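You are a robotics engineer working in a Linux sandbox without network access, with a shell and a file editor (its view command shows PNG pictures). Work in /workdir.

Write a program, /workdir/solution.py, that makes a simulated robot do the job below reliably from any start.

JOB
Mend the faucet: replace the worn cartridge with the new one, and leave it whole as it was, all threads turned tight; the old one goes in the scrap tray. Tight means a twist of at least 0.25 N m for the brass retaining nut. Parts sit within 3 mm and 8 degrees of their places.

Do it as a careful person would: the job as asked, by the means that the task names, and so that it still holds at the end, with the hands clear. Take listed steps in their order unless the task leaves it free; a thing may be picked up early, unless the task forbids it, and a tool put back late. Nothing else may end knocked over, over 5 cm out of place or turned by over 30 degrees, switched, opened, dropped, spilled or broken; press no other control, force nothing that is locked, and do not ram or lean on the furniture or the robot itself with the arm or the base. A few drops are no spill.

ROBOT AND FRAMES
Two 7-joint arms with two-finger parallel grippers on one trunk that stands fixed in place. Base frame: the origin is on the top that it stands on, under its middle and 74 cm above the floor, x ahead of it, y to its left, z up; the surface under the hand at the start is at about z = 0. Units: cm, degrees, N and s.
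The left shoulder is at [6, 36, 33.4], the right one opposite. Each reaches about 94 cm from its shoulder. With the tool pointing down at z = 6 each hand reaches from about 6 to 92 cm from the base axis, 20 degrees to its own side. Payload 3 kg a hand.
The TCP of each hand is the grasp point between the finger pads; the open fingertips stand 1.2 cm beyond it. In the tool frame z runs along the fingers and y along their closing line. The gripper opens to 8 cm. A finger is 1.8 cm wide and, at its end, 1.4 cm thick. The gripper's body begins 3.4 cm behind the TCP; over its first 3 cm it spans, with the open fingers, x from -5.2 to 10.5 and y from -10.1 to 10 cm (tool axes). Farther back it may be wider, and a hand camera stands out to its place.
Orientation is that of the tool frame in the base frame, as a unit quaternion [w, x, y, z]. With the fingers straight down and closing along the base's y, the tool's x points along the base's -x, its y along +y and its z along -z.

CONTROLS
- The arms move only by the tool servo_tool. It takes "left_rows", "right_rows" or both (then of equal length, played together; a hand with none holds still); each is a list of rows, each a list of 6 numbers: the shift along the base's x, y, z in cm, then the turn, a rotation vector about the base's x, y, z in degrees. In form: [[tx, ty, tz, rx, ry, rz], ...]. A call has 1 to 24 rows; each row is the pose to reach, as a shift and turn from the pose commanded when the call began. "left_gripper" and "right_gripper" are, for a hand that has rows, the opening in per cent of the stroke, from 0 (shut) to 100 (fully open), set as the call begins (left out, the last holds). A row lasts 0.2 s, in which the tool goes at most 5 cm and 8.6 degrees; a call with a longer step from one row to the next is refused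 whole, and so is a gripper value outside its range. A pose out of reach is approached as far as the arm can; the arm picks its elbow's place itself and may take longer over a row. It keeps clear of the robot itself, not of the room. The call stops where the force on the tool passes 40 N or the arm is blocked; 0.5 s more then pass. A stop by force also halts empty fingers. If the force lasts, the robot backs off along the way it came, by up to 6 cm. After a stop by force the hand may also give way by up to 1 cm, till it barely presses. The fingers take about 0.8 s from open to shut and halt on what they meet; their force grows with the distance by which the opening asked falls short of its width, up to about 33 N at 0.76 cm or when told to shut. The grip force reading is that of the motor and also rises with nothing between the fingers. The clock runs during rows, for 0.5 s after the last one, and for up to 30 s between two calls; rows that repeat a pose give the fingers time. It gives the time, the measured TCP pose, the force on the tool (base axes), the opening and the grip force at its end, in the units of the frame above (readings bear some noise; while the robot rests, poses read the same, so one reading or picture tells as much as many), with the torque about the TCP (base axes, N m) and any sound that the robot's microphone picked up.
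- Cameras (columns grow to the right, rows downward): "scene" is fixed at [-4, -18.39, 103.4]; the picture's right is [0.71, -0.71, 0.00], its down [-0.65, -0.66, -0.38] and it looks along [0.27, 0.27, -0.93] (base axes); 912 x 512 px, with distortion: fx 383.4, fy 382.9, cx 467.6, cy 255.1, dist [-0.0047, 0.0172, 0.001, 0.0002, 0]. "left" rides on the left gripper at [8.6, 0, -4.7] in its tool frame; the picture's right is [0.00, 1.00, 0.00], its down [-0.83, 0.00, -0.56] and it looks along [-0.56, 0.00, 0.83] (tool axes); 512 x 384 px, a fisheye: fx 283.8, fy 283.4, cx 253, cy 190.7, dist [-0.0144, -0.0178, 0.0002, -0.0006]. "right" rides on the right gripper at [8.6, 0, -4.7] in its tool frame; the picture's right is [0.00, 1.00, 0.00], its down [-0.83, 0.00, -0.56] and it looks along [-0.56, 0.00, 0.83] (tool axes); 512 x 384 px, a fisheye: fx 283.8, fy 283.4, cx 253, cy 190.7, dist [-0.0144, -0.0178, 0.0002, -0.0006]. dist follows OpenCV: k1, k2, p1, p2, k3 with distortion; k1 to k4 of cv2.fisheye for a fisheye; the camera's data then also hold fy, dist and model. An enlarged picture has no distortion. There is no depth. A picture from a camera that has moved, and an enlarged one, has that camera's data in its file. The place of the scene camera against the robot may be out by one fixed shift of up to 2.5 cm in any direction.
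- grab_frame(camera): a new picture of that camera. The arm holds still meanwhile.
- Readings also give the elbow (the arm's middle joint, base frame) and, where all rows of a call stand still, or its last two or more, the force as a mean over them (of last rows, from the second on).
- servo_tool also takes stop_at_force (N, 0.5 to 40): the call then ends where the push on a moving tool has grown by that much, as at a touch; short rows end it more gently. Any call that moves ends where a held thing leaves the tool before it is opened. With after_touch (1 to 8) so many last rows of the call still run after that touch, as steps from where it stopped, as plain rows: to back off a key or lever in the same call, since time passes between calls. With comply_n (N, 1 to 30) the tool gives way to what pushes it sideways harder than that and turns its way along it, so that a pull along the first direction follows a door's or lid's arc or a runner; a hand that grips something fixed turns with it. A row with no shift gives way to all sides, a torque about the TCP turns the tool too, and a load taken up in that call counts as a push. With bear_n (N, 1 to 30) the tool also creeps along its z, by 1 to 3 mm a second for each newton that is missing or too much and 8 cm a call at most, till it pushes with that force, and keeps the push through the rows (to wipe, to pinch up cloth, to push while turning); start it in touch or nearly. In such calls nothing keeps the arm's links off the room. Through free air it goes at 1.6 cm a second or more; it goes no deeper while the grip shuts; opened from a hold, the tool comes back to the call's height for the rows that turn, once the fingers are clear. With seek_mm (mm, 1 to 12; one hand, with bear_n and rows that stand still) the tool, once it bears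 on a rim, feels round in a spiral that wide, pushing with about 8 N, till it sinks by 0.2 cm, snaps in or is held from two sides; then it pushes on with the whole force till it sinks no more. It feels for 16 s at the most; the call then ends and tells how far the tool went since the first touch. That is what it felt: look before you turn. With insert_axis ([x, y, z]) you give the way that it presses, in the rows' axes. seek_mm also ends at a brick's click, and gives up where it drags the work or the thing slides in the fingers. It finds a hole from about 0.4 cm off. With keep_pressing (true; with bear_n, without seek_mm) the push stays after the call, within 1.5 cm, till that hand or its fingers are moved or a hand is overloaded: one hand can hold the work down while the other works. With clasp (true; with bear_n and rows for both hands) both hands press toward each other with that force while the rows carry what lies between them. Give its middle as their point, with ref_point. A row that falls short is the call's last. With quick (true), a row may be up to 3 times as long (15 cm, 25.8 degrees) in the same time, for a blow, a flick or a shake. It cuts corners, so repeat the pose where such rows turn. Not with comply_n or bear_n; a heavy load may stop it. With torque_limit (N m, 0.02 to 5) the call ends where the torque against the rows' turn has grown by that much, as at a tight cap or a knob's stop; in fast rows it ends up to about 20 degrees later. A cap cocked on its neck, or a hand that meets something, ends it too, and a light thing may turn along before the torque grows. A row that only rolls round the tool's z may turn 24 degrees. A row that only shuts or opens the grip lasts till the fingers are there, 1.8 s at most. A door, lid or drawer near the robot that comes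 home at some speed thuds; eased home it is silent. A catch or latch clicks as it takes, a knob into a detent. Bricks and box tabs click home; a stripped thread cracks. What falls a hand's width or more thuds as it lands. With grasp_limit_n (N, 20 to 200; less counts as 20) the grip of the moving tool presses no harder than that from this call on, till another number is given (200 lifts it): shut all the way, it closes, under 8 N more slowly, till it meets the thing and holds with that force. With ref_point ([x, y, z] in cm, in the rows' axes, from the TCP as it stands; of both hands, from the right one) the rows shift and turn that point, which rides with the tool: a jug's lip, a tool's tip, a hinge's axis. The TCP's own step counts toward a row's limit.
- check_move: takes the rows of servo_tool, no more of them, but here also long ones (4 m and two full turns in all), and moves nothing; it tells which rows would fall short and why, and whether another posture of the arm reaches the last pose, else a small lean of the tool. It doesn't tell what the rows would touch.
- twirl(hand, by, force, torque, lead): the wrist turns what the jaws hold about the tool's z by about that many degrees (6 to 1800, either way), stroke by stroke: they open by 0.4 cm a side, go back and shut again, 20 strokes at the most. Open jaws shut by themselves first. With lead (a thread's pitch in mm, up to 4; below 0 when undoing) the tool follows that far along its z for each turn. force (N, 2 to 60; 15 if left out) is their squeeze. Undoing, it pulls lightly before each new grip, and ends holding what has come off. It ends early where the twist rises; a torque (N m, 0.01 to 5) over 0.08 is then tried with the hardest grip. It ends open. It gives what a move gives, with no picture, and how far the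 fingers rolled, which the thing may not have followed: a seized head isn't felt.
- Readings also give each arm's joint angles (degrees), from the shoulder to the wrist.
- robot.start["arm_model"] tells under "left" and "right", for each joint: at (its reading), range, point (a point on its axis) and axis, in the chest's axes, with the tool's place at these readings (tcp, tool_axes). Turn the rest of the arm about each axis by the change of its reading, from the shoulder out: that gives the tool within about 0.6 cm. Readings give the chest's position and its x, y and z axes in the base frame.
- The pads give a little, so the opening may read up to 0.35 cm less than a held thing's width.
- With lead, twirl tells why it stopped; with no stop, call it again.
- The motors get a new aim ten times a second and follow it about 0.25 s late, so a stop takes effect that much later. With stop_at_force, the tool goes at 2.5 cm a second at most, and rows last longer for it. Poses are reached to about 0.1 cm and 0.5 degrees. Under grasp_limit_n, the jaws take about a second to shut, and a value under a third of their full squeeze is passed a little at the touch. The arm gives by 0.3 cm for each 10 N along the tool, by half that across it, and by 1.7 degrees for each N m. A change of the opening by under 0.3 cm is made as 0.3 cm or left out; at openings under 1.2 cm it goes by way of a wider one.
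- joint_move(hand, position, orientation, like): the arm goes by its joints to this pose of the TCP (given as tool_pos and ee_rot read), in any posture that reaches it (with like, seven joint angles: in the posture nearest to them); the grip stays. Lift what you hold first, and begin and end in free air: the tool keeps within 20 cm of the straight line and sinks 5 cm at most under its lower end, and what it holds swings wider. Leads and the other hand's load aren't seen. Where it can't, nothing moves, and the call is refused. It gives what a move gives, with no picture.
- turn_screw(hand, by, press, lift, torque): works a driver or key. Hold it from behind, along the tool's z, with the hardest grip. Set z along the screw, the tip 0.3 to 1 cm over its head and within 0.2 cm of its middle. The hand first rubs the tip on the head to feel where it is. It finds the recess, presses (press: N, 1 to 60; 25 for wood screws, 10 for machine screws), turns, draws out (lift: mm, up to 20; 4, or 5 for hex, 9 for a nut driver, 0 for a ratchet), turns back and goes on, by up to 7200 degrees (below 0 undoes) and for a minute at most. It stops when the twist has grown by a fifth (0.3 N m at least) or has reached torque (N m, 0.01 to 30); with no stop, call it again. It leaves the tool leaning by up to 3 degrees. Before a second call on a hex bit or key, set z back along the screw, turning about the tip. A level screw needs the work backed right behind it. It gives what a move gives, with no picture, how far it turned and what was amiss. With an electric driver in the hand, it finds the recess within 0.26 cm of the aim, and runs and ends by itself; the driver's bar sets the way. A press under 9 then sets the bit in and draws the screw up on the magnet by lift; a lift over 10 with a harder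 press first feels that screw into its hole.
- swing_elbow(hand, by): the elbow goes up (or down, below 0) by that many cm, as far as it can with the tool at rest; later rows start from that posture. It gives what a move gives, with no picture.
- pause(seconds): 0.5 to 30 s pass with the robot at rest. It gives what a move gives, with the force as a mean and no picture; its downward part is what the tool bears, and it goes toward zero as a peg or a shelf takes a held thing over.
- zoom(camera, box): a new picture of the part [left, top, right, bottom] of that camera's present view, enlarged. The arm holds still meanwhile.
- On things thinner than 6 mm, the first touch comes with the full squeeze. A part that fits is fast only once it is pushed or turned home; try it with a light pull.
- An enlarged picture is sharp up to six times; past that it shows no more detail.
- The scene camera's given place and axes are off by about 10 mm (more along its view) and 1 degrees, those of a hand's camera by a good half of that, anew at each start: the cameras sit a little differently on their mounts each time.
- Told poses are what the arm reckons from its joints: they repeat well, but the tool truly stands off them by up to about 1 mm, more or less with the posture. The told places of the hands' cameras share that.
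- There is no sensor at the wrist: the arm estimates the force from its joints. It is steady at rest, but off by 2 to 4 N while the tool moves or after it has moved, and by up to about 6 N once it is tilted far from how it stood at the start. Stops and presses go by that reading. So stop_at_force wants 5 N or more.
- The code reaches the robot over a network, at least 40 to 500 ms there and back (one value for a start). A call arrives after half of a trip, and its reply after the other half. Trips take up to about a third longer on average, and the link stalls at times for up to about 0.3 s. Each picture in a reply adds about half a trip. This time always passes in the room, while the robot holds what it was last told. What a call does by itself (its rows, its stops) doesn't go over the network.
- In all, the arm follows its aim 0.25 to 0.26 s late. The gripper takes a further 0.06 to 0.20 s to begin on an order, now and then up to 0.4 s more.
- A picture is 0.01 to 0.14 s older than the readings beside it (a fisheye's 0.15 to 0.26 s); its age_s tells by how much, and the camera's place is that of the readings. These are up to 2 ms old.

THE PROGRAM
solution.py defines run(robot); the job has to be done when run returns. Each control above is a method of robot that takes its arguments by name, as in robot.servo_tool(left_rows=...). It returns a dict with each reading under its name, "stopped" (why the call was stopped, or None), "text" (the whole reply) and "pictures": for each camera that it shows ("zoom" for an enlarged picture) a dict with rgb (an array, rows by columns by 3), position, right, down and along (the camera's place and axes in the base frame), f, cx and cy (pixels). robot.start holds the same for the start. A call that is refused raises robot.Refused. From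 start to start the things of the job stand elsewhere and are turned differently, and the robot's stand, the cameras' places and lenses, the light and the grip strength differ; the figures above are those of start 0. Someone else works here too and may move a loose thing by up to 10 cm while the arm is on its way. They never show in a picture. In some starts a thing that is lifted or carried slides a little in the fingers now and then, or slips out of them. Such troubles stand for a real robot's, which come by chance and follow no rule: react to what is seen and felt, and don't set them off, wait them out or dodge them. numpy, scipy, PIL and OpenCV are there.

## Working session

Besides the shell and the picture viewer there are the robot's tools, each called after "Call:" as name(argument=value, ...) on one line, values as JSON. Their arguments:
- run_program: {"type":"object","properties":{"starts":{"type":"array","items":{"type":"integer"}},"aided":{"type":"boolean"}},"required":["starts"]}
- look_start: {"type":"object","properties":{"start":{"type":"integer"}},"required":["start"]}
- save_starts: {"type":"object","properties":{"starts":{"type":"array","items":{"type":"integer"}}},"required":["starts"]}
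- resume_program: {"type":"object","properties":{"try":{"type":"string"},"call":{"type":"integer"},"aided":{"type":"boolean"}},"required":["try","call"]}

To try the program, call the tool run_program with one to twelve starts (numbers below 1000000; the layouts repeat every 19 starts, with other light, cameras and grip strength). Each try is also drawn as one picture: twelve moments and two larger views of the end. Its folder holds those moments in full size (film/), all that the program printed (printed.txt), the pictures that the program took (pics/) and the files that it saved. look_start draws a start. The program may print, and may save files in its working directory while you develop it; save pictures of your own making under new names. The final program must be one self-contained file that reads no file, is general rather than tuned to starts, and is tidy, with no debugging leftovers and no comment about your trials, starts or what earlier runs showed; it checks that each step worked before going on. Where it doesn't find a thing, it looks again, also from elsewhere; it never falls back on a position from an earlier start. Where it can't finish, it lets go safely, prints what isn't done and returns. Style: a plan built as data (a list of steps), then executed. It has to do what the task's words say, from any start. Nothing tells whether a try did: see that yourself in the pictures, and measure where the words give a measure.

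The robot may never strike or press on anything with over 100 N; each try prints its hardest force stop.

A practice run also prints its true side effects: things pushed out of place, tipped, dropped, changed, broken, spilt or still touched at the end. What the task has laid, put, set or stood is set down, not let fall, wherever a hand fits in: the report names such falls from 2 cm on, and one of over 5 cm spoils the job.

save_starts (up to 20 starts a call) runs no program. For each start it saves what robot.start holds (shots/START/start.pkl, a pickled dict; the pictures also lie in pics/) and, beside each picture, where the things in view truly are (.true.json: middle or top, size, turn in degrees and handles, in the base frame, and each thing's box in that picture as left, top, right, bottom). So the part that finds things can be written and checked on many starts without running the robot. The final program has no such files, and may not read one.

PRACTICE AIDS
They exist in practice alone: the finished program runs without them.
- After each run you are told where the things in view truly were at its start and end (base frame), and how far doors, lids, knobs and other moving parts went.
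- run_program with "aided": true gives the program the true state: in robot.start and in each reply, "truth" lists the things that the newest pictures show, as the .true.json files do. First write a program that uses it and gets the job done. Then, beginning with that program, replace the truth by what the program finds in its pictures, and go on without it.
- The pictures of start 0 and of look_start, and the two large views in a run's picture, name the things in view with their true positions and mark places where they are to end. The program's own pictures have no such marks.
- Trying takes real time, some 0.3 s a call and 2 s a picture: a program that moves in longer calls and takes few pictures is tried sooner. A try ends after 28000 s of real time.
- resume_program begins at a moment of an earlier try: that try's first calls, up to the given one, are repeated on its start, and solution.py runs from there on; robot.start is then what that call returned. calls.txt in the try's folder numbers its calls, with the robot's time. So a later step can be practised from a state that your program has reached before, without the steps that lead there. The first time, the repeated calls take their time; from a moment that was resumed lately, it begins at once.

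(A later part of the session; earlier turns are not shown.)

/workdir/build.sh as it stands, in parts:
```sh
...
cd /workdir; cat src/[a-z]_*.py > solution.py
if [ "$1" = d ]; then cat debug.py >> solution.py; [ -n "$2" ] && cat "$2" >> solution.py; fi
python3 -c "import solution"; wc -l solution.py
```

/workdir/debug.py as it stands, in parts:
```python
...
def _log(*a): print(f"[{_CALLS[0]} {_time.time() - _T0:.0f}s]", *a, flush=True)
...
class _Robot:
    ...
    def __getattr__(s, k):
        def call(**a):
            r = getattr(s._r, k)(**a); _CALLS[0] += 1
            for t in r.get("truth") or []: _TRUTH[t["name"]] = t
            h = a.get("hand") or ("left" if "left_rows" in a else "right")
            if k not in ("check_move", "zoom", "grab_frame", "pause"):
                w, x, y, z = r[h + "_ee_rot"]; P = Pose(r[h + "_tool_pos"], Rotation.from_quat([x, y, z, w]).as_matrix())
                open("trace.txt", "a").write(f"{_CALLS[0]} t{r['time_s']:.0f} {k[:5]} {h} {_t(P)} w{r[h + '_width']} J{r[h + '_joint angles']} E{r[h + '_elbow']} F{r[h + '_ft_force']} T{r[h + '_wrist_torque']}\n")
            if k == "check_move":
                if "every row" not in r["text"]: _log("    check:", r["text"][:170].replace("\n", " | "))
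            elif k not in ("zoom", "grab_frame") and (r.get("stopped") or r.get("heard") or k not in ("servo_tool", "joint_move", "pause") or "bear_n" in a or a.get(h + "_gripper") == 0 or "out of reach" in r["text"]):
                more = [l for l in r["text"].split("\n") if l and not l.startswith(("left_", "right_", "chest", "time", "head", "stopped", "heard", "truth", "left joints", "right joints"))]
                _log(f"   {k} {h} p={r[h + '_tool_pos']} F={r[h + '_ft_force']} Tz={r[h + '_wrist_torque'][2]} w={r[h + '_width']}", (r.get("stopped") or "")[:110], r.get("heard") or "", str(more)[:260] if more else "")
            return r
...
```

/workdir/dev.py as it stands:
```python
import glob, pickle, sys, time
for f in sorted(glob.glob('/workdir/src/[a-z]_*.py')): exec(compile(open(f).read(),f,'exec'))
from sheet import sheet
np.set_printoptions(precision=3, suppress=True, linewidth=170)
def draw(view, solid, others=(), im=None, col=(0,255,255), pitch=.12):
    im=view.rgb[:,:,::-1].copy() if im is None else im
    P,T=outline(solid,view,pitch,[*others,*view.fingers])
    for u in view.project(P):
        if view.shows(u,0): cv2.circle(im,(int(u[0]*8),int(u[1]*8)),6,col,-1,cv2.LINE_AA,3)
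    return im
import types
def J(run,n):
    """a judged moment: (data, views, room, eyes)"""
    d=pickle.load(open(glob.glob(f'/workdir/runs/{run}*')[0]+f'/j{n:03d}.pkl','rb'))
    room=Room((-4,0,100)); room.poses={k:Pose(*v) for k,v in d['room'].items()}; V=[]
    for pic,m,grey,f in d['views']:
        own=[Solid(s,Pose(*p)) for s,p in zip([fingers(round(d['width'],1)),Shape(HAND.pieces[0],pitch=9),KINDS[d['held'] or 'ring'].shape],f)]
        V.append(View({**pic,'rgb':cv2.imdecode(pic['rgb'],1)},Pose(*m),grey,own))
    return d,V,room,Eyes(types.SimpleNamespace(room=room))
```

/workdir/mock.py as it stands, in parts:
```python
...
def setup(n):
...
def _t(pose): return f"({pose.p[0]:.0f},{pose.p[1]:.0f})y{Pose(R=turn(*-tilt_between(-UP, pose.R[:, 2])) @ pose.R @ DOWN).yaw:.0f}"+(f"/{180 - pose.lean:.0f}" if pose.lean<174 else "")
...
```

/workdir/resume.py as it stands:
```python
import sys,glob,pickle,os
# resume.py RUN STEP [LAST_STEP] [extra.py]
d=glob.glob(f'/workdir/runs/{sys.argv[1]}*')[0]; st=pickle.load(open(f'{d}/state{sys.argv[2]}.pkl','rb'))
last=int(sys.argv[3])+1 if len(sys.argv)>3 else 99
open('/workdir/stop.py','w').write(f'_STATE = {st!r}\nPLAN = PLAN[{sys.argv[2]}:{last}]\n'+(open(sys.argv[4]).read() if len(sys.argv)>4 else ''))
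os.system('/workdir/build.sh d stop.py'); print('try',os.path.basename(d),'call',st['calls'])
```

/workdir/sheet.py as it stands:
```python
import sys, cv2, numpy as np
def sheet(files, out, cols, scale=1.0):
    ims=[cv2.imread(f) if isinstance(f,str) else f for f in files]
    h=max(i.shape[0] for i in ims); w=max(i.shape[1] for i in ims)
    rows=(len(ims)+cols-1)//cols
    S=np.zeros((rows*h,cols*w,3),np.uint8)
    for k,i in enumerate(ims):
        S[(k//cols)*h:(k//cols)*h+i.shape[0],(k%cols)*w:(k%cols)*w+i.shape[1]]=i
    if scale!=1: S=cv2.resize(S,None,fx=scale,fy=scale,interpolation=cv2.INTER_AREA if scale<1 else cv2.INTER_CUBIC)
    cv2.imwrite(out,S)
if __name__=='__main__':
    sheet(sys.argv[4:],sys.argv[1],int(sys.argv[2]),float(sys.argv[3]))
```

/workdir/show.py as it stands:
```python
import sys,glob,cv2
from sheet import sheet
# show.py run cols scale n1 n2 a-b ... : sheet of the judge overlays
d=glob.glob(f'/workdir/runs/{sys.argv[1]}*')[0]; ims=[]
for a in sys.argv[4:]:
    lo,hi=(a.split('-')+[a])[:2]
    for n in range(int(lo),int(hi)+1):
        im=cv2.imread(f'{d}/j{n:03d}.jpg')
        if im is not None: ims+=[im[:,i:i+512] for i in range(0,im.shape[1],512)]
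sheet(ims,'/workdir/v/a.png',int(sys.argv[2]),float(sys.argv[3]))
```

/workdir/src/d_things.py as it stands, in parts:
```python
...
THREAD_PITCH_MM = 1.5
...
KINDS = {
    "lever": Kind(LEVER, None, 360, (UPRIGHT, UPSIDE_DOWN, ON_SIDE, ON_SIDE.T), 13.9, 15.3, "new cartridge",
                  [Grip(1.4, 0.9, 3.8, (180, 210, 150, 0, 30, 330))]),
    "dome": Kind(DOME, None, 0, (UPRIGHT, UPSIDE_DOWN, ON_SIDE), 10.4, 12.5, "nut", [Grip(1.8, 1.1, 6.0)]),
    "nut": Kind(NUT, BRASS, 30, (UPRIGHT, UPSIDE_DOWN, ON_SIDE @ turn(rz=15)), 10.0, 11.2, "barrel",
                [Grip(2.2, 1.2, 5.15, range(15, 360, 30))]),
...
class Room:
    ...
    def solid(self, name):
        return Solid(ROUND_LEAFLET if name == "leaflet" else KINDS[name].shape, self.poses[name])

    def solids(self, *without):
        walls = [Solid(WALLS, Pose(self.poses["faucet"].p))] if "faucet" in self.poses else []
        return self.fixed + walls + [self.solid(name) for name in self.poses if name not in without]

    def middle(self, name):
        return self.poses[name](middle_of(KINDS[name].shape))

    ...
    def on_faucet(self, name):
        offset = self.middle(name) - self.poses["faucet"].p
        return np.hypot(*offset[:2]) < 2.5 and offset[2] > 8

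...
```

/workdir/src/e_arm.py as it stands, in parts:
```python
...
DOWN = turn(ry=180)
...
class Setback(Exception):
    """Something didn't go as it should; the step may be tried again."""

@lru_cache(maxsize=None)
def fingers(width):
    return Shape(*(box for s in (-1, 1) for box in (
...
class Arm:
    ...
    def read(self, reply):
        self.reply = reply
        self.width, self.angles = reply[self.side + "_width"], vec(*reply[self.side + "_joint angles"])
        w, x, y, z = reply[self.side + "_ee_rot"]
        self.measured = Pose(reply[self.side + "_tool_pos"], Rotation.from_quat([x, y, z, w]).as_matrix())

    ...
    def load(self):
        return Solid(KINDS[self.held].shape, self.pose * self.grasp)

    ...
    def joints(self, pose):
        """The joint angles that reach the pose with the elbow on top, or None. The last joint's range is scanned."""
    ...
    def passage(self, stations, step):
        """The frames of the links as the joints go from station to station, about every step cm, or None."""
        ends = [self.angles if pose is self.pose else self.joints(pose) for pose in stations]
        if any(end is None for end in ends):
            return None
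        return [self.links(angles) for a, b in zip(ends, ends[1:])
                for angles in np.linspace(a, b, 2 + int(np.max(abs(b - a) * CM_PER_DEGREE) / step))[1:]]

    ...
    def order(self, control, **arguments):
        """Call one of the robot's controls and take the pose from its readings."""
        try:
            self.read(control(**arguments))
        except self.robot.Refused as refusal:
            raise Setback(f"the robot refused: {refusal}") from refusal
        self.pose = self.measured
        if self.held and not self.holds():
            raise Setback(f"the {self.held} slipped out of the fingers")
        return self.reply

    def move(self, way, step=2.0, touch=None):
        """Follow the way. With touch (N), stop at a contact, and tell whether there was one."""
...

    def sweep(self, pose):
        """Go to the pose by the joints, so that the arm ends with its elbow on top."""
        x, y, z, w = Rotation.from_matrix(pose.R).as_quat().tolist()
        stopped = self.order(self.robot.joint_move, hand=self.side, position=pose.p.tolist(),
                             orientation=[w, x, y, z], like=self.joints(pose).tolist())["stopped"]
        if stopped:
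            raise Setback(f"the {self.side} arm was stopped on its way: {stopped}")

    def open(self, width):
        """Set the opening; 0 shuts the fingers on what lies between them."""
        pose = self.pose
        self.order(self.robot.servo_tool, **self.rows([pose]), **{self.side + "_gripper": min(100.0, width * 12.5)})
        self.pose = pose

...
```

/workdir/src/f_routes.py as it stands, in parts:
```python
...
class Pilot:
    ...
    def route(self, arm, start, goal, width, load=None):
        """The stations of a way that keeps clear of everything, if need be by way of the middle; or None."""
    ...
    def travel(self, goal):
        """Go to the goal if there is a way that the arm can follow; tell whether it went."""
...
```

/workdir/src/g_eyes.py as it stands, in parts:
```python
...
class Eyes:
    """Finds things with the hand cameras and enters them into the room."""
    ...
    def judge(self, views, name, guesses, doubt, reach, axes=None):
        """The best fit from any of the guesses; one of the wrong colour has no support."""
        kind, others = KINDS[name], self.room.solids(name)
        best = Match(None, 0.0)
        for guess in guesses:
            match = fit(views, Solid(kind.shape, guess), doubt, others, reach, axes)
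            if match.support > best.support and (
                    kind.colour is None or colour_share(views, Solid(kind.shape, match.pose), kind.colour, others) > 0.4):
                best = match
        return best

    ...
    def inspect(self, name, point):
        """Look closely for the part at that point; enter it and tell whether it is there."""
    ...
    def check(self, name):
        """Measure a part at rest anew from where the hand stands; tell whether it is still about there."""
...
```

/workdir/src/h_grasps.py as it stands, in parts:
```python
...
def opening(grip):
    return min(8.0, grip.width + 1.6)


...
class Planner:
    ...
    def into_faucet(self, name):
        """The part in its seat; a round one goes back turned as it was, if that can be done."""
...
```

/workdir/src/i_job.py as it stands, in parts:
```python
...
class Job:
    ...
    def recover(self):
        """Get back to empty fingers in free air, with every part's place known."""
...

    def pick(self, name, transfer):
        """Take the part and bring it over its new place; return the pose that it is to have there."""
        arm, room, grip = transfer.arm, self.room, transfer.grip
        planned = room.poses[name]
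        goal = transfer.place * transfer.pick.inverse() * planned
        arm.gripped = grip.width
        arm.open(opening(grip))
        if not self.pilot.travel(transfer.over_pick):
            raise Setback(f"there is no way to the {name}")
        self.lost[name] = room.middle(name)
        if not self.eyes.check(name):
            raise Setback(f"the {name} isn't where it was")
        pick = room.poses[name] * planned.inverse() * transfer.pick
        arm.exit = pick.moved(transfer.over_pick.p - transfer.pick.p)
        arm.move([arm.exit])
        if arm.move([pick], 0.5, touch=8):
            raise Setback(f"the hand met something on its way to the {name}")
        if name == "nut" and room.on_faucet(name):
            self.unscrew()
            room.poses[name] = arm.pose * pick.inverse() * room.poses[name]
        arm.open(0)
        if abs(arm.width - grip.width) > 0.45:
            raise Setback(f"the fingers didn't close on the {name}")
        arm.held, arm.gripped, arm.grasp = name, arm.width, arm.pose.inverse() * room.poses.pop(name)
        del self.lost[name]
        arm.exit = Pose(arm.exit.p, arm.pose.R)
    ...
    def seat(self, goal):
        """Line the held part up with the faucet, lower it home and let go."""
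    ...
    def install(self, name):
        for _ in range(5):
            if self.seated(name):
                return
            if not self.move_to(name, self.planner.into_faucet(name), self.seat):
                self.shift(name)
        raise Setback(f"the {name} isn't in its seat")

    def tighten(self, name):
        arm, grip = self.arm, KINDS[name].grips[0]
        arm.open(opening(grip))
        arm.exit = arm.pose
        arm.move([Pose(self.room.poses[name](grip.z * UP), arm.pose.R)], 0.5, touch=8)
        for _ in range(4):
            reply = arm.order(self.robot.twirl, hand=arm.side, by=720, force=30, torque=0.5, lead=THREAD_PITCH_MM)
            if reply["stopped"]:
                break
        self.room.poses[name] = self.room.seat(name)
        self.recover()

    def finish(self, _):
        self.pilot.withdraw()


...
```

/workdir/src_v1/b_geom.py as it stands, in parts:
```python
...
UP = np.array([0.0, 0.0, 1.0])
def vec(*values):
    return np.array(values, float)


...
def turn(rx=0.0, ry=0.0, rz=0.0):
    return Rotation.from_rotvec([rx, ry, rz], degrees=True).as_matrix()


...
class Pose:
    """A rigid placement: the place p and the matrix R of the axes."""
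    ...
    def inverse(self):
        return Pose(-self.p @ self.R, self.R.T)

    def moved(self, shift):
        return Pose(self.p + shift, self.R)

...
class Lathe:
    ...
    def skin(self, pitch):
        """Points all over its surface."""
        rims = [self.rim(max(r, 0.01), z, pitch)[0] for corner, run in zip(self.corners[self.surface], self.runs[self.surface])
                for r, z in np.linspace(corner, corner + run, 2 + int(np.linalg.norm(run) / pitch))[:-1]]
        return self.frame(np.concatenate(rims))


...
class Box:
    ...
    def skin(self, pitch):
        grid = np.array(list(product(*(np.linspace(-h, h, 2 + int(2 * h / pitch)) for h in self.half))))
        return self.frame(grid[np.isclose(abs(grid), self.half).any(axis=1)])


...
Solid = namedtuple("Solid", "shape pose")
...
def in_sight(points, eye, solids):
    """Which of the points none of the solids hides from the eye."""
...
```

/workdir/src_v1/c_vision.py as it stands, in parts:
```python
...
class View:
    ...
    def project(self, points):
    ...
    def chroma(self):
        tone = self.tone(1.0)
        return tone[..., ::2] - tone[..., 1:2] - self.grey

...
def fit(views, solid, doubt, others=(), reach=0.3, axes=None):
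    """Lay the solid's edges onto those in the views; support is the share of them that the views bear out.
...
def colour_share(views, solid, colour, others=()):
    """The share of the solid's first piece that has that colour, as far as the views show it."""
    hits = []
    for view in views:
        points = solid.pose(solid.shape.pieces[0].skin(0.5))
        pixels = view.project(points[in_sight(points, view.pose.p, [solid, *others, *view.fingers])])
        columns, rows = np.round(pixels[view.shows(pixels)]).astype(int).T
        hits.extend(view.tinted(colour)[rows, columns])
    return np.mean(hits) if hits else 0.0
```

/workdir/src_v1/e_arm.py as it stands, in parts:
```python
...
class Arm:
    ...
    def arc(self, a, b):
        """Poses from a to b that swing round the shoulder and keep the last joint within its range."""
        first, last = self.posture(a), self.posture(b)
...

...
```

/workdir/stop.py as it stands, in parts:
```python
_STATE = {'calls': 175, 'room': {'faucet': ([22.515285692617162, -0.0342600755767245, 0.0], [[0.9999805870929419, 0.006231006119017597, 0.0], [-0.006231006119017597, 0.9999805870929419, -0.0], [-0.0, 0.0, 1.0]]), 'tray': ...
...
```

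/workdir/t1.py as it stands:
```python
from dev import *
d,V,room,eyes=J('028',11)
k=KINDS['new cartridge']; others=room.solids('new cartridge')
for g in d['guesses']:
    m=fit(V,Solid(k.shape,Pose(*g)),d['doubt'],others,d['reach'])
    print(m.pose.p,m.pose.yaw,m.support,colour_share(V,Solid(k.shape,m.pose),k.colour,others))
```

```bash
cd /workdir && python3 - <<'E'
import re
p='src/c_vision.py'; s=open(p).read()
s=s.replace("solid.shape.pieces[0].skin(0.5))","solid.shape.pieces[0].skin(np.ptp(solid.shape.skin[:, 1]) / 20))")
open(p,'w').write(s)
p='src/i_job.py'; s=open(p).read()
a=s.index("    def pick(self, name, transfer):"); b=s.index("        if name == \"nut\" and room.on_faucet(name):")
s=s[:a]+'''    def reach_for(self, name, transfer):
        """Bring the open fingers round the part, after a last look at it."""
        arm, room, planned = transfer.arm, self.room, self.room.poses[name]
        arm.gripped = transfer.grip.width
        arm.open(opening(transfer.grip))
        if not self.pilot.travel(transfer.over_pick):
            raise Setback(f"there is no way to the {name}")
        self.lost[name] = room.middle(name)
        if not self.eyes.check(name):
            raise Setback(f"the {name} isn't where it was")
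        pick = room.poses[name] * planned.inverse() * transfer.pick
        arm.exit = pick.moved(transfer.over_pick.p - transfer.pick.p)
        arm.move([arm.exit])
        if arm.move([pick], 0.5, touch=8):
            raise Setback(f"the hand met something on its way to the {name}")

    def pick(self, name, transfer):
        """Take the part and bring it over its new place; return the pose that it is to have there."""
        arm, room, grip = transfer.arm, self.room, transfer.grip
        goal = transfer.place * transfer.pick.inverse() * room.poses[name]
        self.reach_for(name, transfer)
        pick = arm.pose
'''+s[b:]
a=s.index("    def tighten(self, name):"); b=s.index("    def finish(self")
s=s[:a]+'''    def tighten(self, name):
        self.install(name)
        transfer = self.planner.transfer(name, lambda arm, pick: [(0, self.room.poses[name])])
        if not transfer:
            raise Setback(f"no hand gets to the {name}")
        self.reach_for(name, transfer)
        arm = self.arm
        for _ in range(4):
            reply = arm.order(self.robot.twirl, hand=arm.side, by=720, force=30, torque=0.45, lead=THREAD_PITCH_MM)
            if reply["stopped"]:
                break
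        self.room.poses[name] = self.room.seat(name)
        self.recover()

'''+s[b:]
open(p,'w').write(s)
E
python3 t1.py
cat > x2.py <<'E'
_STATE["room"]["new cartridge"]=([22.56,0.1,8.5],np.eye(3).tolist()); _STATE["arm"]=1; _STATE["calls"]=241
_locate=Eyes.locate
def _l2(self,name,last):
    axis=self.room.poses["faucet"].p
    self.room.poses.pop(name,None)
    if not self.inspect(name, axis + (KINDS[name].seat + 2) * UP): raise SystemExit
Eyes.locate=_l2
E
python3 resume.py 028 10 16 x2.py
```

```text
[22.457  0.135  8.42 ] -0.921336078102929 0.81429356 0.4769874476987448
[22.457  0.135  8.42 ] -0.921336078102929 0.81429356 0.4769874476987448
1563 solution.py
try 028_start3 call 206
```

Call:
resume_program(try="028_start3", call=241, aided=true)

```text
start 3: the program ran to its end; ended at 489 s after 52 calls; force stops 0; side effects: none; picture: runs/029_start3/film.png
truly, at the start (base frame, cm): cartridge middle [18.7, -14.3, 3.4], turned -109.0 degrees; faucet lever middle [19.2, 0.0, 14.8], turned -90.0 degrees; trim dome middle [22.5, 0.0, 11.9], turned -90.0 degrees; scrap tray top [22.5, 20.0, 0.4], turned -90.0 degrees; leaflet middle [50.2, 6.5, 13.3], turned -102.0 degrees
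truly, at the end (base frame, cm): cartridge middle [22.2, 0.0, 11.9], turned -90.0 degrees; pressure ring middle [22.5, 0.0, 11.6], turned -88.0 degrees; faucet lever middle [35.3, 7.5, 1.1], turned 44.0 degrees; brass retaining nut middle [22.9, -25.2, 1.3], turned 180.0 degrees; trim dome middle [33.1, 17.4, 1.6], turned -45.0 degrees; worn cartridge middle [22.3, 19.8, 3.8], turned -93.0 degrees; scrap tray top [22.5, 20.0, 0.4], turned -90.0 degrees; scrap tray middle [22.5, 20.0, 1.5], turned -90.0 degrees; leaflet middle [50.2, 6.5, 13.3], turned -102.0 degrees
[244 151s] STEP 10 put in the new cartridge
[244 151s] STEP 11 put on the ring
[246 154s]  plan ring (2 calls): left w3.6 pick [ 33.09 -24.95   1.43] y-30 l0 -> [22.52 -0.03 12.52] y-120 l0
[252 164s]   j001 ring: [ 33.07 -24.95   0.01] y89.5 l0.0 sup 0.87 err [-0.03  0.16  0.01] yaw -2
[255 172s]    servo_tool left p=[32.93, -24.94, 1.41] F=[-1.0, -1.5, 2.1] Tz=0.12 w=3.58   
[263 199s]   j002 ring: [22.49 -0.01 17.11] y-0.3 l0.8 sup 0.81 err [0.1  0.2  0.01] yaw -1
[263 199s]   j003 new cartridge: None sup 0.00 
[266 205s]   j004 ring: [22.61 -0.06 16.74] y-0.3 l1.1 sup 0.82 err [0.12 0.14 0.04] yaw -1
[266 205s]   j005 new cartridge: None sup 0.00 
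[269 216s]   j006 ring: [22.46 -0.02 14.11] y-0.3 l1.4 sup 0.86 err [0.07 0.18 0.01] yaw -1
[269 216s]   j007 new cartridge: [22.54  0.2   8.48] y-0.2 l0.1 sup 0.68 err [ 0.15  0.2  -0.02] yaw -0
[272 231s]    servo_tool left p=[22.57, 0.11, 12.52] F=[0.6, -3.3, 2.3] Tz=0.1 w=3.57 stopped in row 4 (left hand): the force on the tool changed by as much as was asked; the commanded pose now li  
[276 238s]   j008 ring: [22.61  0.18 11.1 ] y-0.1 l1.5 sup 0.92 err [ 0.12  0.18 -0.  ] yaw -2
[276 238s] STEP 12 put on the nut
[278 242s]  plan nut (2 calls): left w5.15 pick [ 23.04 -25.06   2.21] y-165 l0 -> [22.52 -0.03 12.2 ] y-75 l0
put on the nut: the robot refused: it found no way there; nothing moved
[281 249s]     check: left hand would fall short: row 4, 5 (row 4: the arm would meet the robot's body; short by 3.2 cm and 0.0 degrees; no clear posture reaches the last pose from here; it do
[283 253s]  plan nut (3 calls): left w5.15 pick [ 23.04 -25.06   2.21] y-165 l0 -> [22.52 -0.03 12.2 ] y-75 l0
put on the nut: the robot refused: it found no way there; nothing moved
[286 260s]     check: left hand would fall short: row 4, 5 (row 4: the arm would meet the robot's body; short by 3.2 cm and 0.0 degrees; no clear posture reaches the last pose from here; it do
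[288 263s]  plan nut (3 calls): left w5.15 pick [ 23.04 -25.06   2.21] y-165 l0 -> [22.52 -0.03 12.2 ] y-75 l0
put on the nut: the robot refused: it found no way there; nothing moved
Not done: put on the nut; tighten the nut; snap on the dome; put on the lever; take the hands away
[290 266s] end
```

```bash
cd /workdir && tail -12 runs/029_start3/trace.txt | cut -c1-220; tail -14 runs/029_start3/calls.txt; python3 show.py 029 4 0.6 2-8
```

```text
260 t454 joint left [22.47 -0.01 21.45] y-120 l0 w3.58 J[64.0, -15.3, 1.5, 154.9, 0.3, 40.4, -55.1] E[5.61, 36.19, 66.1] F[-0.5, -2.7, 2.5] T[0.35, -0.18, 0.0]
261 t456 joint left [22.48 -0.01 18.47] y-120 l0 w3.58 J[63.8, -10.9, 1.8, 156.1, 0.2, 34.9, -55.0] E[6.7, 33.98, 66.01] F[-0.1, -2.6, 1.1] T[0.29, 0.02, 0.08]
264 t458 servo left [22.57 -0.08 18.15] y-120 l1 w3.58 J[63.7, -10.1, 1.7, 155.7, 0.3, 34.9, -55.2] E[6.91, 33.61, 66.02] F[-0.8, -2.4, 1.7] T[0.24, -0.13, 0.14]
267 t463 servo left [22.44 -0.04 15.56] y-120 l1 w3.58 J[63.5, -6.0, 2.0, 156.5, 0.2, 30.0, -55.0] E[7.9, 31.52, 65.71] F[-0.2, -2.7, 3.1] T[0.36, -0.09, 0.0]
270 t466 servo left [22.46  0.17 15.03] y-120 l1 w3.58 J[63.2, -5.3, 2.3, 156.8, -1.3, 29.1, -53.8] E[8.1, 31.1, 65.6] F[-0.6, -1.8, 3.7] T[0.13, -0.09, 0.08]
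271 t471 servo left [22.57  0.12 12.53] y-120 l1 w3.57 J[62.8, -0.7, 2.4, 156.9, -1.8, 24.5, -53.5] E[9.3, 28.9, 65.09] F[-0.1, -3.6, 3.8] T[0.35, -0.03, 0.08]
272 t473 servo left [22.57  0.11 12.52] y-120 l1 w3.57 J[62.8, -0.7, 2.5, 156.8, -1.8, 24.5, -53.4] E[9.3, 28.79, 65.1] F[0.6, -3.3, 2.3] T[0.28, 0.0, 0.1]
273 t474 servo left [22.57  0.11 12.51] y-120 l1 w5.17 J[62.8, -0.7, 2.5, 156.8, -1.9, 24.5, -53.4] E[9.3, 28.79, 65.1] F[0.5, -3.1, 1.7] T[0.28, 0.0, 0.09]
274 t476 servo left [22.5  -0.01 18.47] y-120 l1 w5.17 J[62.7, -10.7, 3.0, 155.7, -0.4, 35.6, -54.4] E[6.6, 33.8, 66.01] F[-1.4, -2.8, 1.4] T[0.3, -0.21, -0.04]
279 t480 servo left [22.5  -0.   18.45] y-120 l1 w6.78 J[62.7, -10.7, 3.0, 155.7, -0.4, 35.6, -54.4] E[6.6, 33.8, 66.01] F[-1.4, -2.8, 1.5] T[0.31, -0.2, -0.03]
284 t484 servo left [22.5  -0.   18.45] y-120 l1 w6.78 J[62.7, -10.7, 3.0, 155.7, -0.4, 35.6, -54.4] E[6.6, 33.8, 66.01] F[-1.4, -2.9, 1.4] T[0.31, -0.21, -0.04]
289 t488 servo left [22.5  -0.   18.45] y-120 l1 w6.78 J[62.7, -10.7, 3.0, 155.7, -0.4, 35.6, -54.4] E[6.6, 33.8, 66.01] F[-1.4, -2.9, 1.4] T[0.31, -0.2, -0.04]
277 478.2 s check_move
278 478.8 s check_move
279 479.9 s servo_tool
280 480.6 s check_move
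281 482.0 s check_move
282 482.8 s check_move
283 483.3 s check_move
284 484.1 s servo_tool
285 484.9 s check_move
286 486.2 s check_move
287 486.9 s check_move
288 487.5 s check_move
289 488.4 s servo_tool
290 489.1 s check_move
```

View /workdir/v/a.png

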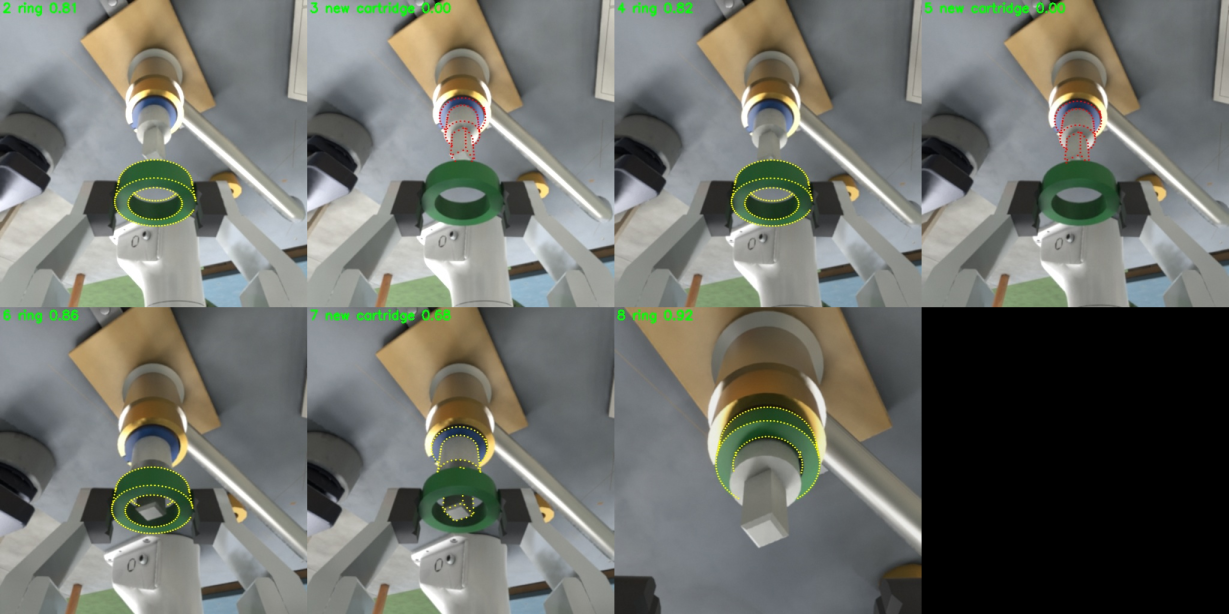

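View /workdir/runs/029_start3/film.png

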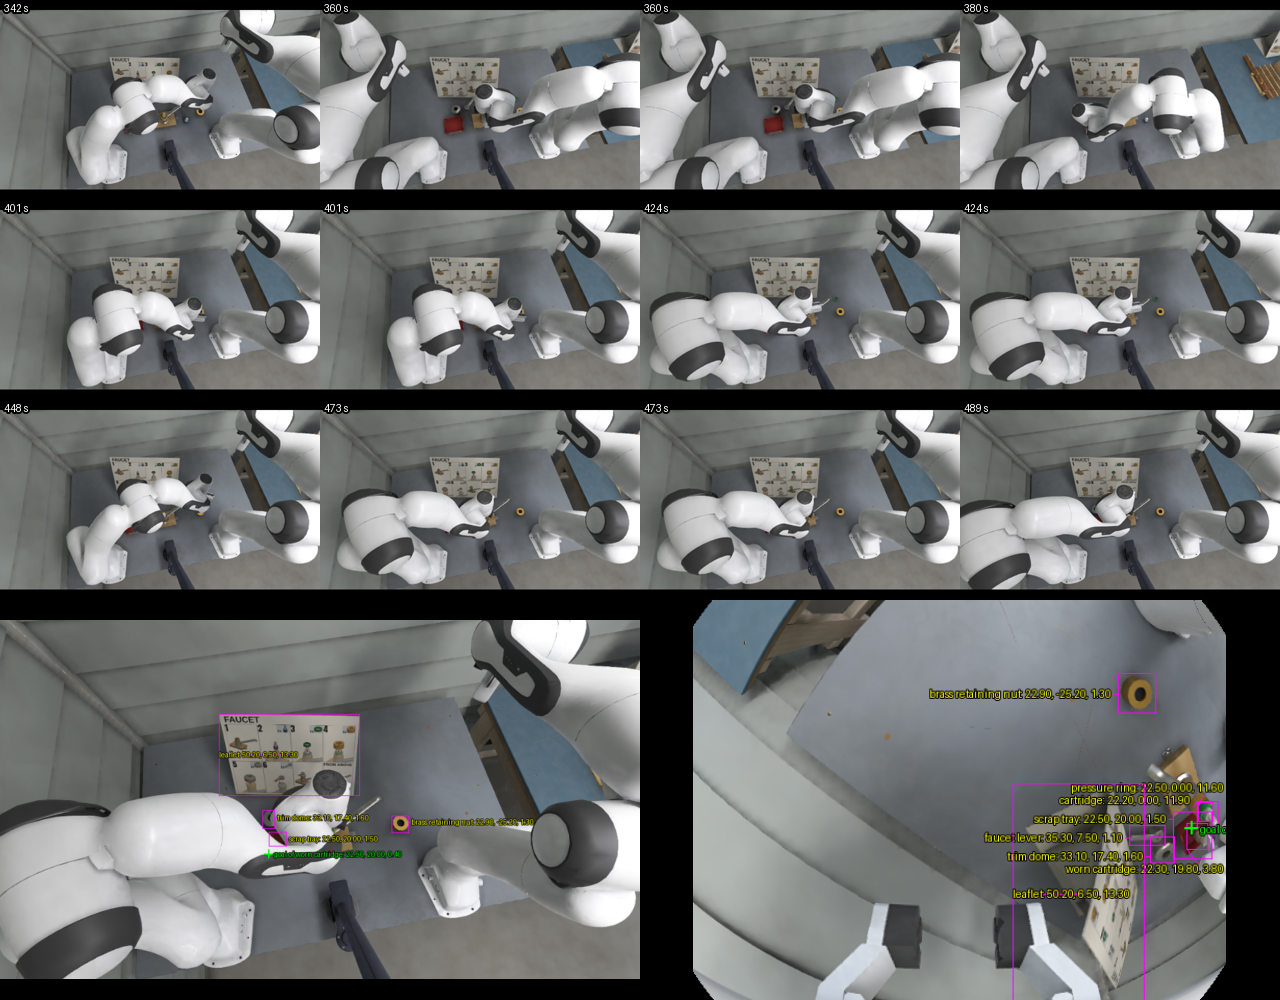

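```bash
cd /workdir && grep -n "joint left" runs/024_start3/trace.txt | sed -n '/^[0-9]*:14[0-9]/p;/^[0-9]*:15[0-9]/p' | cut -c1-160; cat > t1.py <<'E'
from mock import *
from mock import _t
rob,job=setup(3)
st=pickle.load(open('runs/029_start3/state12.pkl','rb'))
job.room.poses={k:Pose(*v) for k,v in st['room'].items()}
a=job.pilot.arms[1]; job.pilot.arm=a
a.angles=vec(62.7, -10.7, 3.0, 155.7, -0.4, 35.6, -54.4); a.pose=Pose((22.5,0,18.45),turn(rz=-120)@DOWN); a.width=6.78
t=job.planner.transfer('nut',job.planner.into_faucet('nut'))
w=job.pilot.route(a,a.pose,t.over_pick,6.78)
print()
for p in w: print(p.p,_t(p),a.joints(p))
print({k:(p.p,p.yaw) for k,p in job.room.poses.items()}, st['head'])
E
python3 t1.py
```

```text
75:146 t294 joint left [22.52  0.2  21.22] y35 l1 w5.35 J[62.4, -15.2, 2.8, 155.2, 2.0, 40.2, 98.9] E[5.5, 36.09, 66.1] F[-0.6, -2.2, 0.0] T[0.22, -0.09, -0.06]
76:147 t299 joint left [ 23.01 -25.02  21.18] y-165 l0 w5.35 J[75.9, 22.0, -1.6, 106.9, 0.8, 51.1, -91.3] E[11.0, 17.19, 59.6] F[-0.1, -2.1, 1.3] T[0.22, 0.08, 
77:148 t301 joint left [ 23.03 -24.95   6.18] y-165 l0 w5.35 J[75.5, 37.3, -1.2, 107.7, 1.3, 35.1, -91.6] E[12.6, 11.22, 53.59] F[0.5, -1.7, 1.5] T[0.14, 0.04, 
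83:159 t314 joint left [ 23.02 -24.66  18.55] y-166 l1 w5.15 J[72.9, 24.0, 1.6, 108.1, -1.1, 48.6, -91.0] E[11.8, 16.5, 58.89] F[-0.8, -1.9, 1.5] T[0.26, -0.18,
| nut L (23,-0)y-75 
[ 23.043 -25.061   9.209] (23,-25)y-165 [ 74.41   33.802  -0.    108.16    0.041  38.038 -91.   ]
[ 23.043 -25.061   6.209] (23,-25)y-165 [ 74.41   37.316  -0.    107.483   0.042  35.202 -91.   ]
{'faucet': (array([22.515, -0.034,  0.   ]), -0.35701266296077044), 'tray': (array([22.556, 20.005, -0.118]), 0.08760278938701002), 'leaflet': (array([50.243,  6.487,  0.122]), -11.664661647197985), 'barrel': (array([22.515, -0.034,  0.   ]), -0.35701266296077044), 'new cartridge': (array([22.56,  0.1 ,  8.5 ]), 0.0), 'lever': (array([33.017, 10.017, -0.003]), 133.1566539133492), 'dome': (array([33.034, 17.614, -0.003]), 44.55314501646129), 'worn cartridge': (array([22.547, 19.862,  0.28 ]), -1.5707907595768877), 'ring': (array([22.606,  0.179, 11.099]), -0.1209306058766344), 'nut': (array([ 23.043, -25.061,   0.009]), -90.36166600331764)} [-1.34, 5.95, 102.38]
```

```bash
cd /workdir && cat > t1.py <<'E'
from dev import *
for n in (3,5,7):
    d,V,room,eyes=J('029',n)
    k=KINDS['new cartridge']; others=room.solids('new cartridge')
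    for g in d['guesses']:
        m=fit(V,Solid(k.shape,Pose(*g)),d['doubt'],others,d['reach'])
        print(m.pose.p,m.pose.yaw,m.support,colour_share(V,Solid(k.shape,m.pose),k.colour,others))
    v=V[0]; solid=Solid(k.shape,m.pose)
    points = solid.pose(solid.shape.pieces[0].skin(0.17)); ok=in_sight(points, v.pose.p, [solid, *others, *v.fingers])
    px=np.round(v.project(points[ok])).astype(int); print(len(px), np.round(points[ok][:,2],1)[::8], np.round(v.chroma()[px[:,1],px[:,0]][::8].T,2))
E
python3 t1.py
```

```text
[22.522  0.203  8.496] -0.12180849687610161 0.6052098 0.36538461538461536
210 [ 9.6 10.4 10.8 10.9 10.9 10.9 10.9 11.1 11.1 11.1 11.1 11.1 11.1 11.1 11.1 11.1 11.1 11.1 11.1 11.1 11.1 11.1 11.1 11.1 11.1 11.1 11.1] [[ 0.06  0.03  0.09  0.11  0.05  0.05 -0.03  0.08 -0.02  0.05  0.02  0.01  0.01 -0.08 -0.23 -0.03 -0.07 -0.08 -0.15 -0.32 -0.05 -0.06 -0.09 -0.23 -0.08 -0.07 -0.05]
 [-0.17  0.04 -0.23 -0.31  0.   -0.06  0.07 -0.06  0.14 -0.    0.   -0.03  0.01  0.24  0.3   0.14  0.2   0.21  0.27  0.37  0.17  0.15  0.23  0.3   0.16  0.19  0.05]]
[22.559  0.19   8.494] -0.145455488459908 0.58484066 0.3787878787878788
204 [10.  10.8 10.9 10.9 10.9 10.9 11.1 11.1 11.1 11.1 11.1 11.1 11.1 11.1 11.1 11.1 11.1 11.1 11.1 11.1 11.1 11.1 11.1 11.1 11.1 11.1] [[ 0.04  0.09  0.15  0.08  0.05  0.01  0.09 -0.07  0.07  0.01  0.02  0.01 -0.05 -0.19 -0.03 -0.07 -0.08 -0.1  -0.31 -0.05 -0.06 -0.1  -0.22 -0.1  -0.05 -0.06]
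 [-0.22 -0.26 -0.28 -0.04 -0.1  -0.02 -0.02  0.2  -0.05 -0.   -0.11 -0.03  0.19  0.32  0.13  0.18  0.2   0.24  0.34  0.17  0.12  0.21  0.29  0.22  0.12  0.09]]
[22.552  0.202  8.479] -0.19175679110170624 0.60633224 0.46733668341708545
202 [10.3 10.8 10.9 10.9 10.9 10.9 11.1 11.1 11.1 11.1 11.1 11.1 11.1 11.1 11.1 11.1 11.1 11.1 11.1 11.1 11.1 11.1 11.1 11.1 11.1 11.1] [[ 0.15  0.14  0.09  0.08  0.06  0.15 -0.04 -0.08  0.06 -0.06  0.1   0.09 -0.22 -0.15 -0.04 -0.1  -0.15 -0.27 -0.16 -0.06 -0.16 -0.22 -0.28 -0.05 -0.2  -0.07]
 [-0.28 -0.21 -0.06 -0.08 -0.16 -0.27  0.15  0.23 -0.05  0.14 -0.29 -0.09  0.29  0.26  0.16  0.2   0.25  0.32  0.26  0.17  0.29  0.29  0.35  0.16  0.27  0.1 ]]
```

```bash
cd /workdir && python3 - <<'E'
p='src/g_eyes.py'; s=open(p).read()
s=s.replace("kind.colour, others) > 0.4)","kind.colour, others) > 0.25)")
open(p,'w').write(s)
p='src/e_arm.py'; s=open(p).read()
a=s.index("    def sweep(self, pose):"); b=s.index("    def open(self, width):")
s=s[:a]+'''    def sweep(self, pose):
        """Go to the pose by the joints, so that the elbow ends on top; if that is refused, servo along the same arc."""
        x, y, z, w = Rotation.from_matrix(pose.R).as_quat().tolist()
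        try:
            stopped = self.order(self.robot.joint_move, hand=self.side, position=pose.p.tolist(),
                                 orientation=[w, x, y, z], like=self.joints(pose).tolist())["stopped"]
        except Refusal:
            stopped = self.move([tool for _, _, tool in self.passage([self.pose, pose], 6)][:-1] + [pose], 3.0, 15)
        if stopped:
            raise Setback(f"the {self.side} arm was stopped on its way")

'''+s[b:]
s=s.replace('''@lru_cache(maxsize=None)
def fingers''','''class Refusal(Setback):
    """The robot wouldn't do what was asked, and nothing has moved."""


@lru_cache(maxsize=None)
def fingers''')
s=s.replace('raise Setback(f"the robot refused: {refusal}")','raise Refusal(f"the robot refused: {refusal}")')
open(p,'w').write(s)
p='debug.py'; s=open(p).read()
s=s.replace('''            r = getattr(s._r, k)(**a); _CALLS[0] += 1
''','''            try: r = getattr(s._r, k)(**a); _CALLS[0] += 1
            except s.Refused as e: _CALLS[0] += 1; _log("    REFUSED", k, np.round(a.get("position", 0), 1), str(e)[:100]); raise
''')
open(p,'w').write(s)
E
python3 resume.py 029 12 16 x2.py; sed -i '1d' x2.py; python3 resume.py 029 12 16 x2.py
```

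```text
1571 solution.py
try 029_start3 call 276
1570 solution.py
try 029_start3 call 276
```

Call:
resume_program(try="029_start3", call=276, aided=true)

```text
start 3: the program ran to its end; ended at 752 s after 125 calls; force stops 0; side effects: none; picture: runs/030_start3/film.png
truly, at the start (base frame, cm): cartridge middle [18.7, -14.3, 3.4], turned -109.0 degrees; faucet lever middle [19.2, 0.0, 14.8], turned -90.0 degrees; trim dome middle [22.5, 0.0, 11.9], turned -90.0 degrees; scrap tray top [22.5, 20.0, 0.4], turned -90.0 degrees; leaflet middle [50.2, 6.5, 13.3], turned -102.0 degrees
truly, at the end (base frame, cm): cartridge middle [22.3, -0.1, 11.9], turned -91.0 degrees; pressure ring middle [22.6, -0.1, 11.6], turned -89.0 degrees; faucet lever middle [19.1, 0.0, 14.8], turned -91.0 degrees; brass retaining nut middle [22.5, 0.0, 11.2], turned -118.0 degrees; trim dome middle [22.5, 0.0, 11.9], turned -88.0 degrees; worn cartridge middle [22.3, 19.8, 3.8], turned -93.0 degrees; scrap tray top [22.5, 20.0, 0.4], turned -90.0 degrees; leaflet middle [50.2, 6.5, 13.3], turned -102.0 degrees
e: [33.12 17.61  0.  ] y44.5 l0.0 sup 0.74 err [ 0.02  0.22 -0.05] yaw -0
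[345 470s]    servo_tool left p=[33.13, 17.43, 1.77] F=[-1.0, -1.3, 2.7] Tz=0.06 w=5.91   
[353 498s]   j012 dome: [22.58  0.11 14.42] y-0.1 l1.4 sup 0.74 err [ 0.05  0.12 -0.03] yaw -1
[353 498s]   j013 nut: [22.56  0.15  9.96] y2.7 l0.7 sup 0.81 err [0.07 0.15 0.01] yaw 31
[356 506s]   j014 dome: [22.56  0.13 14.07] y-0.6 l0.0 sup 0.73 err [ 0.07  0.14 -0.08] yaw -1
[356 506s]   j015 nut: [22.54  0.15  9.97] y2.7 l0.7 sup 0.82 err [0.05 0.16 0.01] yaw 31
[359 514s]   j016 dome: [22.59  0.12 13.47] y-0.6 l0.0 sup 0.76 err [ 0.1   0.12 -0.08] yaw -1
[359 514s]   j017 nut: [22.56  0.15  9.97] y2.5 l0.7 sup 0.82 err [0.08 0.15 0.02] yaw 31
[362 530s]    servo_tool left p=[22.52, 0.02, 12.22] F=[-0.4, -2.7, 3.2] Tz=0.07 w=5.87 stopped in row 3 (left hand): the force on the tool changed by as much as was asked; the commanded pose now li  
[363 536s]    servo_tool left p=[22.55, 0.01, 12.03] F=[-2.4, 5.7, 27.3] Tz=0.07 w=5.85  snap 
[367 546s]   j018 dome: [22.57  0.14 10.25] y-0.2 l0.0 sup 0.71 err [ 0.08  0.14 -0.1 ] yaw -2
[367 546s] STEP 15 put on the lever
[369 548s]  plan lever (2 calls): left w3.8 pick [33.02 10.02  1.4 ] y-47 l0 -> [22.52 -0.03 15.3 ] y180 l0
[376 563s]   j019 lever: [33.03 10.04 -0.  ] y133.0 l0.0 sup 0.85 err [-0.05  0.17  0.  ] yaw -1
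[379 573s]    servo_tool left p=[32.97, 9.98, 1.43] F=[-1.1, -2.4, 2.3] Tz=0.1 w=3.77   
[386 596s]   j020 lever: [22.51  0.04 17.87] y0.9 l0.5 sup 0.78 err [ 0.05  0.09 -0.05] yaw 1
[386 596s]   j021 new cartridge: None sup 0.00 
[389 603s]   j022 lever: [22.49  0.04 17.53] y0.1 l0.4 sup 0.84 err [ 0.04  0.13 -0.06] yaw 1
[389 603s]   j023 new cartridge: None sup 0.00 
[392 611s]   j024 lever: [22.57 -0.05 16.18] y-0.2 l0.3 sup 0.84 err [ 0.02  0.07 -0.11] yaw 1
[392 611s]   j025 new cartridge: None sup 0.00 
[394 619s]    servo_tool left p=[22.5, -0.09, 16.46] F=[0.5, -2.3, 0.7] Tz=0.16 w=3.77 stopped in row 10 (left hand): the force on the tool changed by as much as was asked; the commanded pose now l  
[395 639s]    servo_tool left p=[22.53, -0.04, 15.3] F=[-1.5, -2.8, 3.2] Tz=0.03 w=3.77 stopped in row 8 (left hand): it sank and bears again, or is held from two sides; the commanded pose is now th  ['the left tool went since the first touch: [0.07, 0.06, 0.01]']
[399 646s]   j026 lever: [22.46  0.05 13.84] y0.8 l0.0 sup 0.64 err [0.11 0.02 0.14] yaw 2
[399 646s] STEP 16 take the hands away
The faucet is mended.
[401 651s] end
```

```bash
cd /workdir && head -c 4200 runs/030_start3/printed.txt | cut -c1-420; python3 show.py 030 4 0.6 2 3 7 8 10 13 20 21 24 25 26; ls runs/030_start3 | grep -v "^j0"
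```

```text
[279 93s] STEP 12 put on the nut
[281 97s]  plan nut (2 calls): left w5.15 pick [ 23.04 -25.06   2.21] y-165 l0 -> [22.52 -0.03 12.2 ] y-75 l0
[284 100s]     REFUSED joint_move [ 23.  -25.1   9.2] it found no way there; nothing moved
[288 119s]   j001 nut: [ 23.03 -25.07   0.02] y-90.4 l0.0 sup 0.94 err [ 0.13  0.13 -0.03] yaw -0
[291 126s]    servo_tool left p=[23.08, -25.12, 2.21] F=[-0.5, -2.4, 1.8] Tz=0.19 w=5.36   
[295 135s]     REFUSED joint_move [ 23.  -25.1  21.2] it found no way there; nothing moved
[300 162s]   j002 nut: [22.62 -0.04 14.98] y-0.4 l0.0 sup 0.88 err [0.03 0.17 0.03] yaw -0
[300 162s]   j003 barrel: [22.58  0.07 -0.01] y-1.0 l0.1 sup 0.70 
[303 169s]   j004 nut: [22.53  0.09 14.71] y-0.2 l0.0 sup 0.87 err [ 0.03  0.19 -0.04] yaw -0
[303 170s]   j005 barrel: [22.57  0.07 -0.01] y-1.0 l0.1 sup 0.69 
[306 180s]   j006 nut: [22.53  0.07 12.12] y-0.2 l0.0 sup 0.86 err [0.04 0.27 0.07] yaw -0
[306 181s]   j007 barrel: [22.58  0.06  0.  ] y-0.3 l0.1 sup 0.64 
[308 189s]    servo_tool left p=[22.53, -0.0, 13.21] F=[-0.1, -2.5, 2.4] Tz=0.08 w=5.36 stopped in row 7 (left hand): the force on the tool changed by as much as was asked; the commanded pose now li  
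[309 211s]    servo_tool left p=[22.46, 0.14, 12.58] F=[-0.8, -2.1, 1.2] Tz=0.07 w=5.36 stopped in row 8 (left hand): it sank and bears again, or is held from two sides; the commanded pose is now th  ['the left tool went since the first touch: [-0.08, 0.14, -0.62]']
[313 221s]   j008 nut: [22.55  0.17 10.41] y-5.6 l0.6 sup 0.90 err [ 0.03  0.17 -0.04] yaw -1
[313 221s] STEP 13 tighten the nut
[315 223s]  plan nut (2 calls): left w5.15 pick [22.52  0.17 12.61] y-81 l1 -> [22.52  0.17 12.61] y-81 l1
[320 231s]   j009 nut: [22.59  0.17 10.41] y-5.3 l0.6 sup 0.90 err [ 0.08  0.17 -0.04] yaw -0
[323 342s]    twirl left p=[22.47, 0.09, 12.34] F=[-0.1, -2.0, 1.0] Tz=0.05 w=6.85   ['fingers rolled: 720.0', 'strokes: 6']
[324 425s]    twirl left p=[22.5, 0.03, 12.15] F=[0.1, -3.1, 2.0] Tz=0.08 w=6.83 the twist at the wrist rose to the torque asked for  ['fingers rolled: 378.0', 'strokes: 5']
[334 447s]   j010 nut: [22.54  0.16  9.96] y2.9 l0.9 sup 0.98 err [0.06 0.16 0.01] yaw 31
[334 447s] STEP 14 snap on the dome
[336 451s]  plan dome (2 calls): left w6.0 pick [33.03 17.61  1.8 ] y-150 l0 -> [22.52 -0.03 12.2 ] y165 l0
[342 461s]   j011 dome: [33.12 17.61  0.  ] y44.5 l0.0 sup 0.74 err [ 0.02  0.22 -0.05] yaw -0
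[345 470s]    servo_tool left p=[33.13, 17.43, 1.77] F=[-1.0, -1.3, 2.7] Tz=0.06 w=5.91   
[353 498s]   j012 dome: [22.58  0.11 14.42] y-0.1 l1.4 sup 0.74 err [ 0.05  0.12 -0.03] yaw -1
[353 498s]   j013 nut: [22.56  0.15  9.96] y2.7 l0.7 sup 0.81 err [0.07 0.15 0.01] yaw 31
[356 506s]   j014 dome: [22.56  0.13 14.07] y-0.6 l0.0 sup 0.73 err [ 0.07  0.14 -0.08] yaw -1
[356 506s]   j015 nut: [22.54  0.15  9.97] y2.7 l0.7 sup 0.82 err [0.05 0.16 0.01] yaw 31
[359 514s]   j016 dome: [22.59  0.12 13.47] y-0.6 l0.0 sup 0.76 err [ 0.1   0.12 -0.08] yaw -1
[359 514s]   j017 nut: [22.56  0.15  9.97] y2.5 l0.7 sup 0.82 err [0.08 0.15 0.02] yaw 31
[362 530s]    servo_tool left p=[22.52, 0.02, 12.22] F=[-0.4, -2.7, 3.2] Tz=0.07 w=5.87 stopped in row 3 (left hand): the force on the tool changed by as much as was asked; the commanded pose now li  
[363 536s]    servo_tool left p=[22.55, 0.01, 12.03] F=[-2.4, 5.7, 27.3] Tz=0.07 w=5.85  snap 
[367 546s]   j018 dome: [22.57  0.14 10.25] y-0.2 l0.0 sup 0.71 err [ 0.08  0.14 -0.1 ] yaw -2
[367 546s] STEP 15 put on the lever
[369 548s]  plan lever (2 calls): left w3.8 pick [33.02 10.02  1.4 ] y-47 l0 -> [22.52 -0.03 15.3 ] y180 l0
[376 563s]   j019 lever: [33.03 10.04 -0.  ] y133.0 l0.0 sup 0.85 err [-0.05  0.17  0.  ] yaw -1
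[379 573s]    servo_tool left p=[32.97, 9.98, 1.43] F=[-1.1, -2.4, 2.3] Tz=0.1 w=3.77   
[386 596s]   j020 lever: [22.51  0.04 17.87] y0.9 l0.5 sup 0.78 err [ 0.05  0.09 -0.05] yaw 1
[386 596s]   j021 new cartridge: None sup 0.00 
[389 603s]   j022 lever: [22.49  0.04 17.53] y0.1 l0.4 sup 0.84 err [ 0.04  0.13 -0.06] yaw 1
[389 603s]   j023 new cartridge: None sup 0.00 
[392 611s]   j024 lever: [22.57 -0.05 16.18] y-0.2 l0.3 sup 0.84 err [ 0.02  0.07 -0.11] yaw 1
[392 611s]   j025 new cartridge: Non
calls.txt
film
film.png
pics
printed.txt
solution.py
state12.pkl
state13.pkl
state14.pkl
state15.pkl
state16.pkl
trace.txt
```

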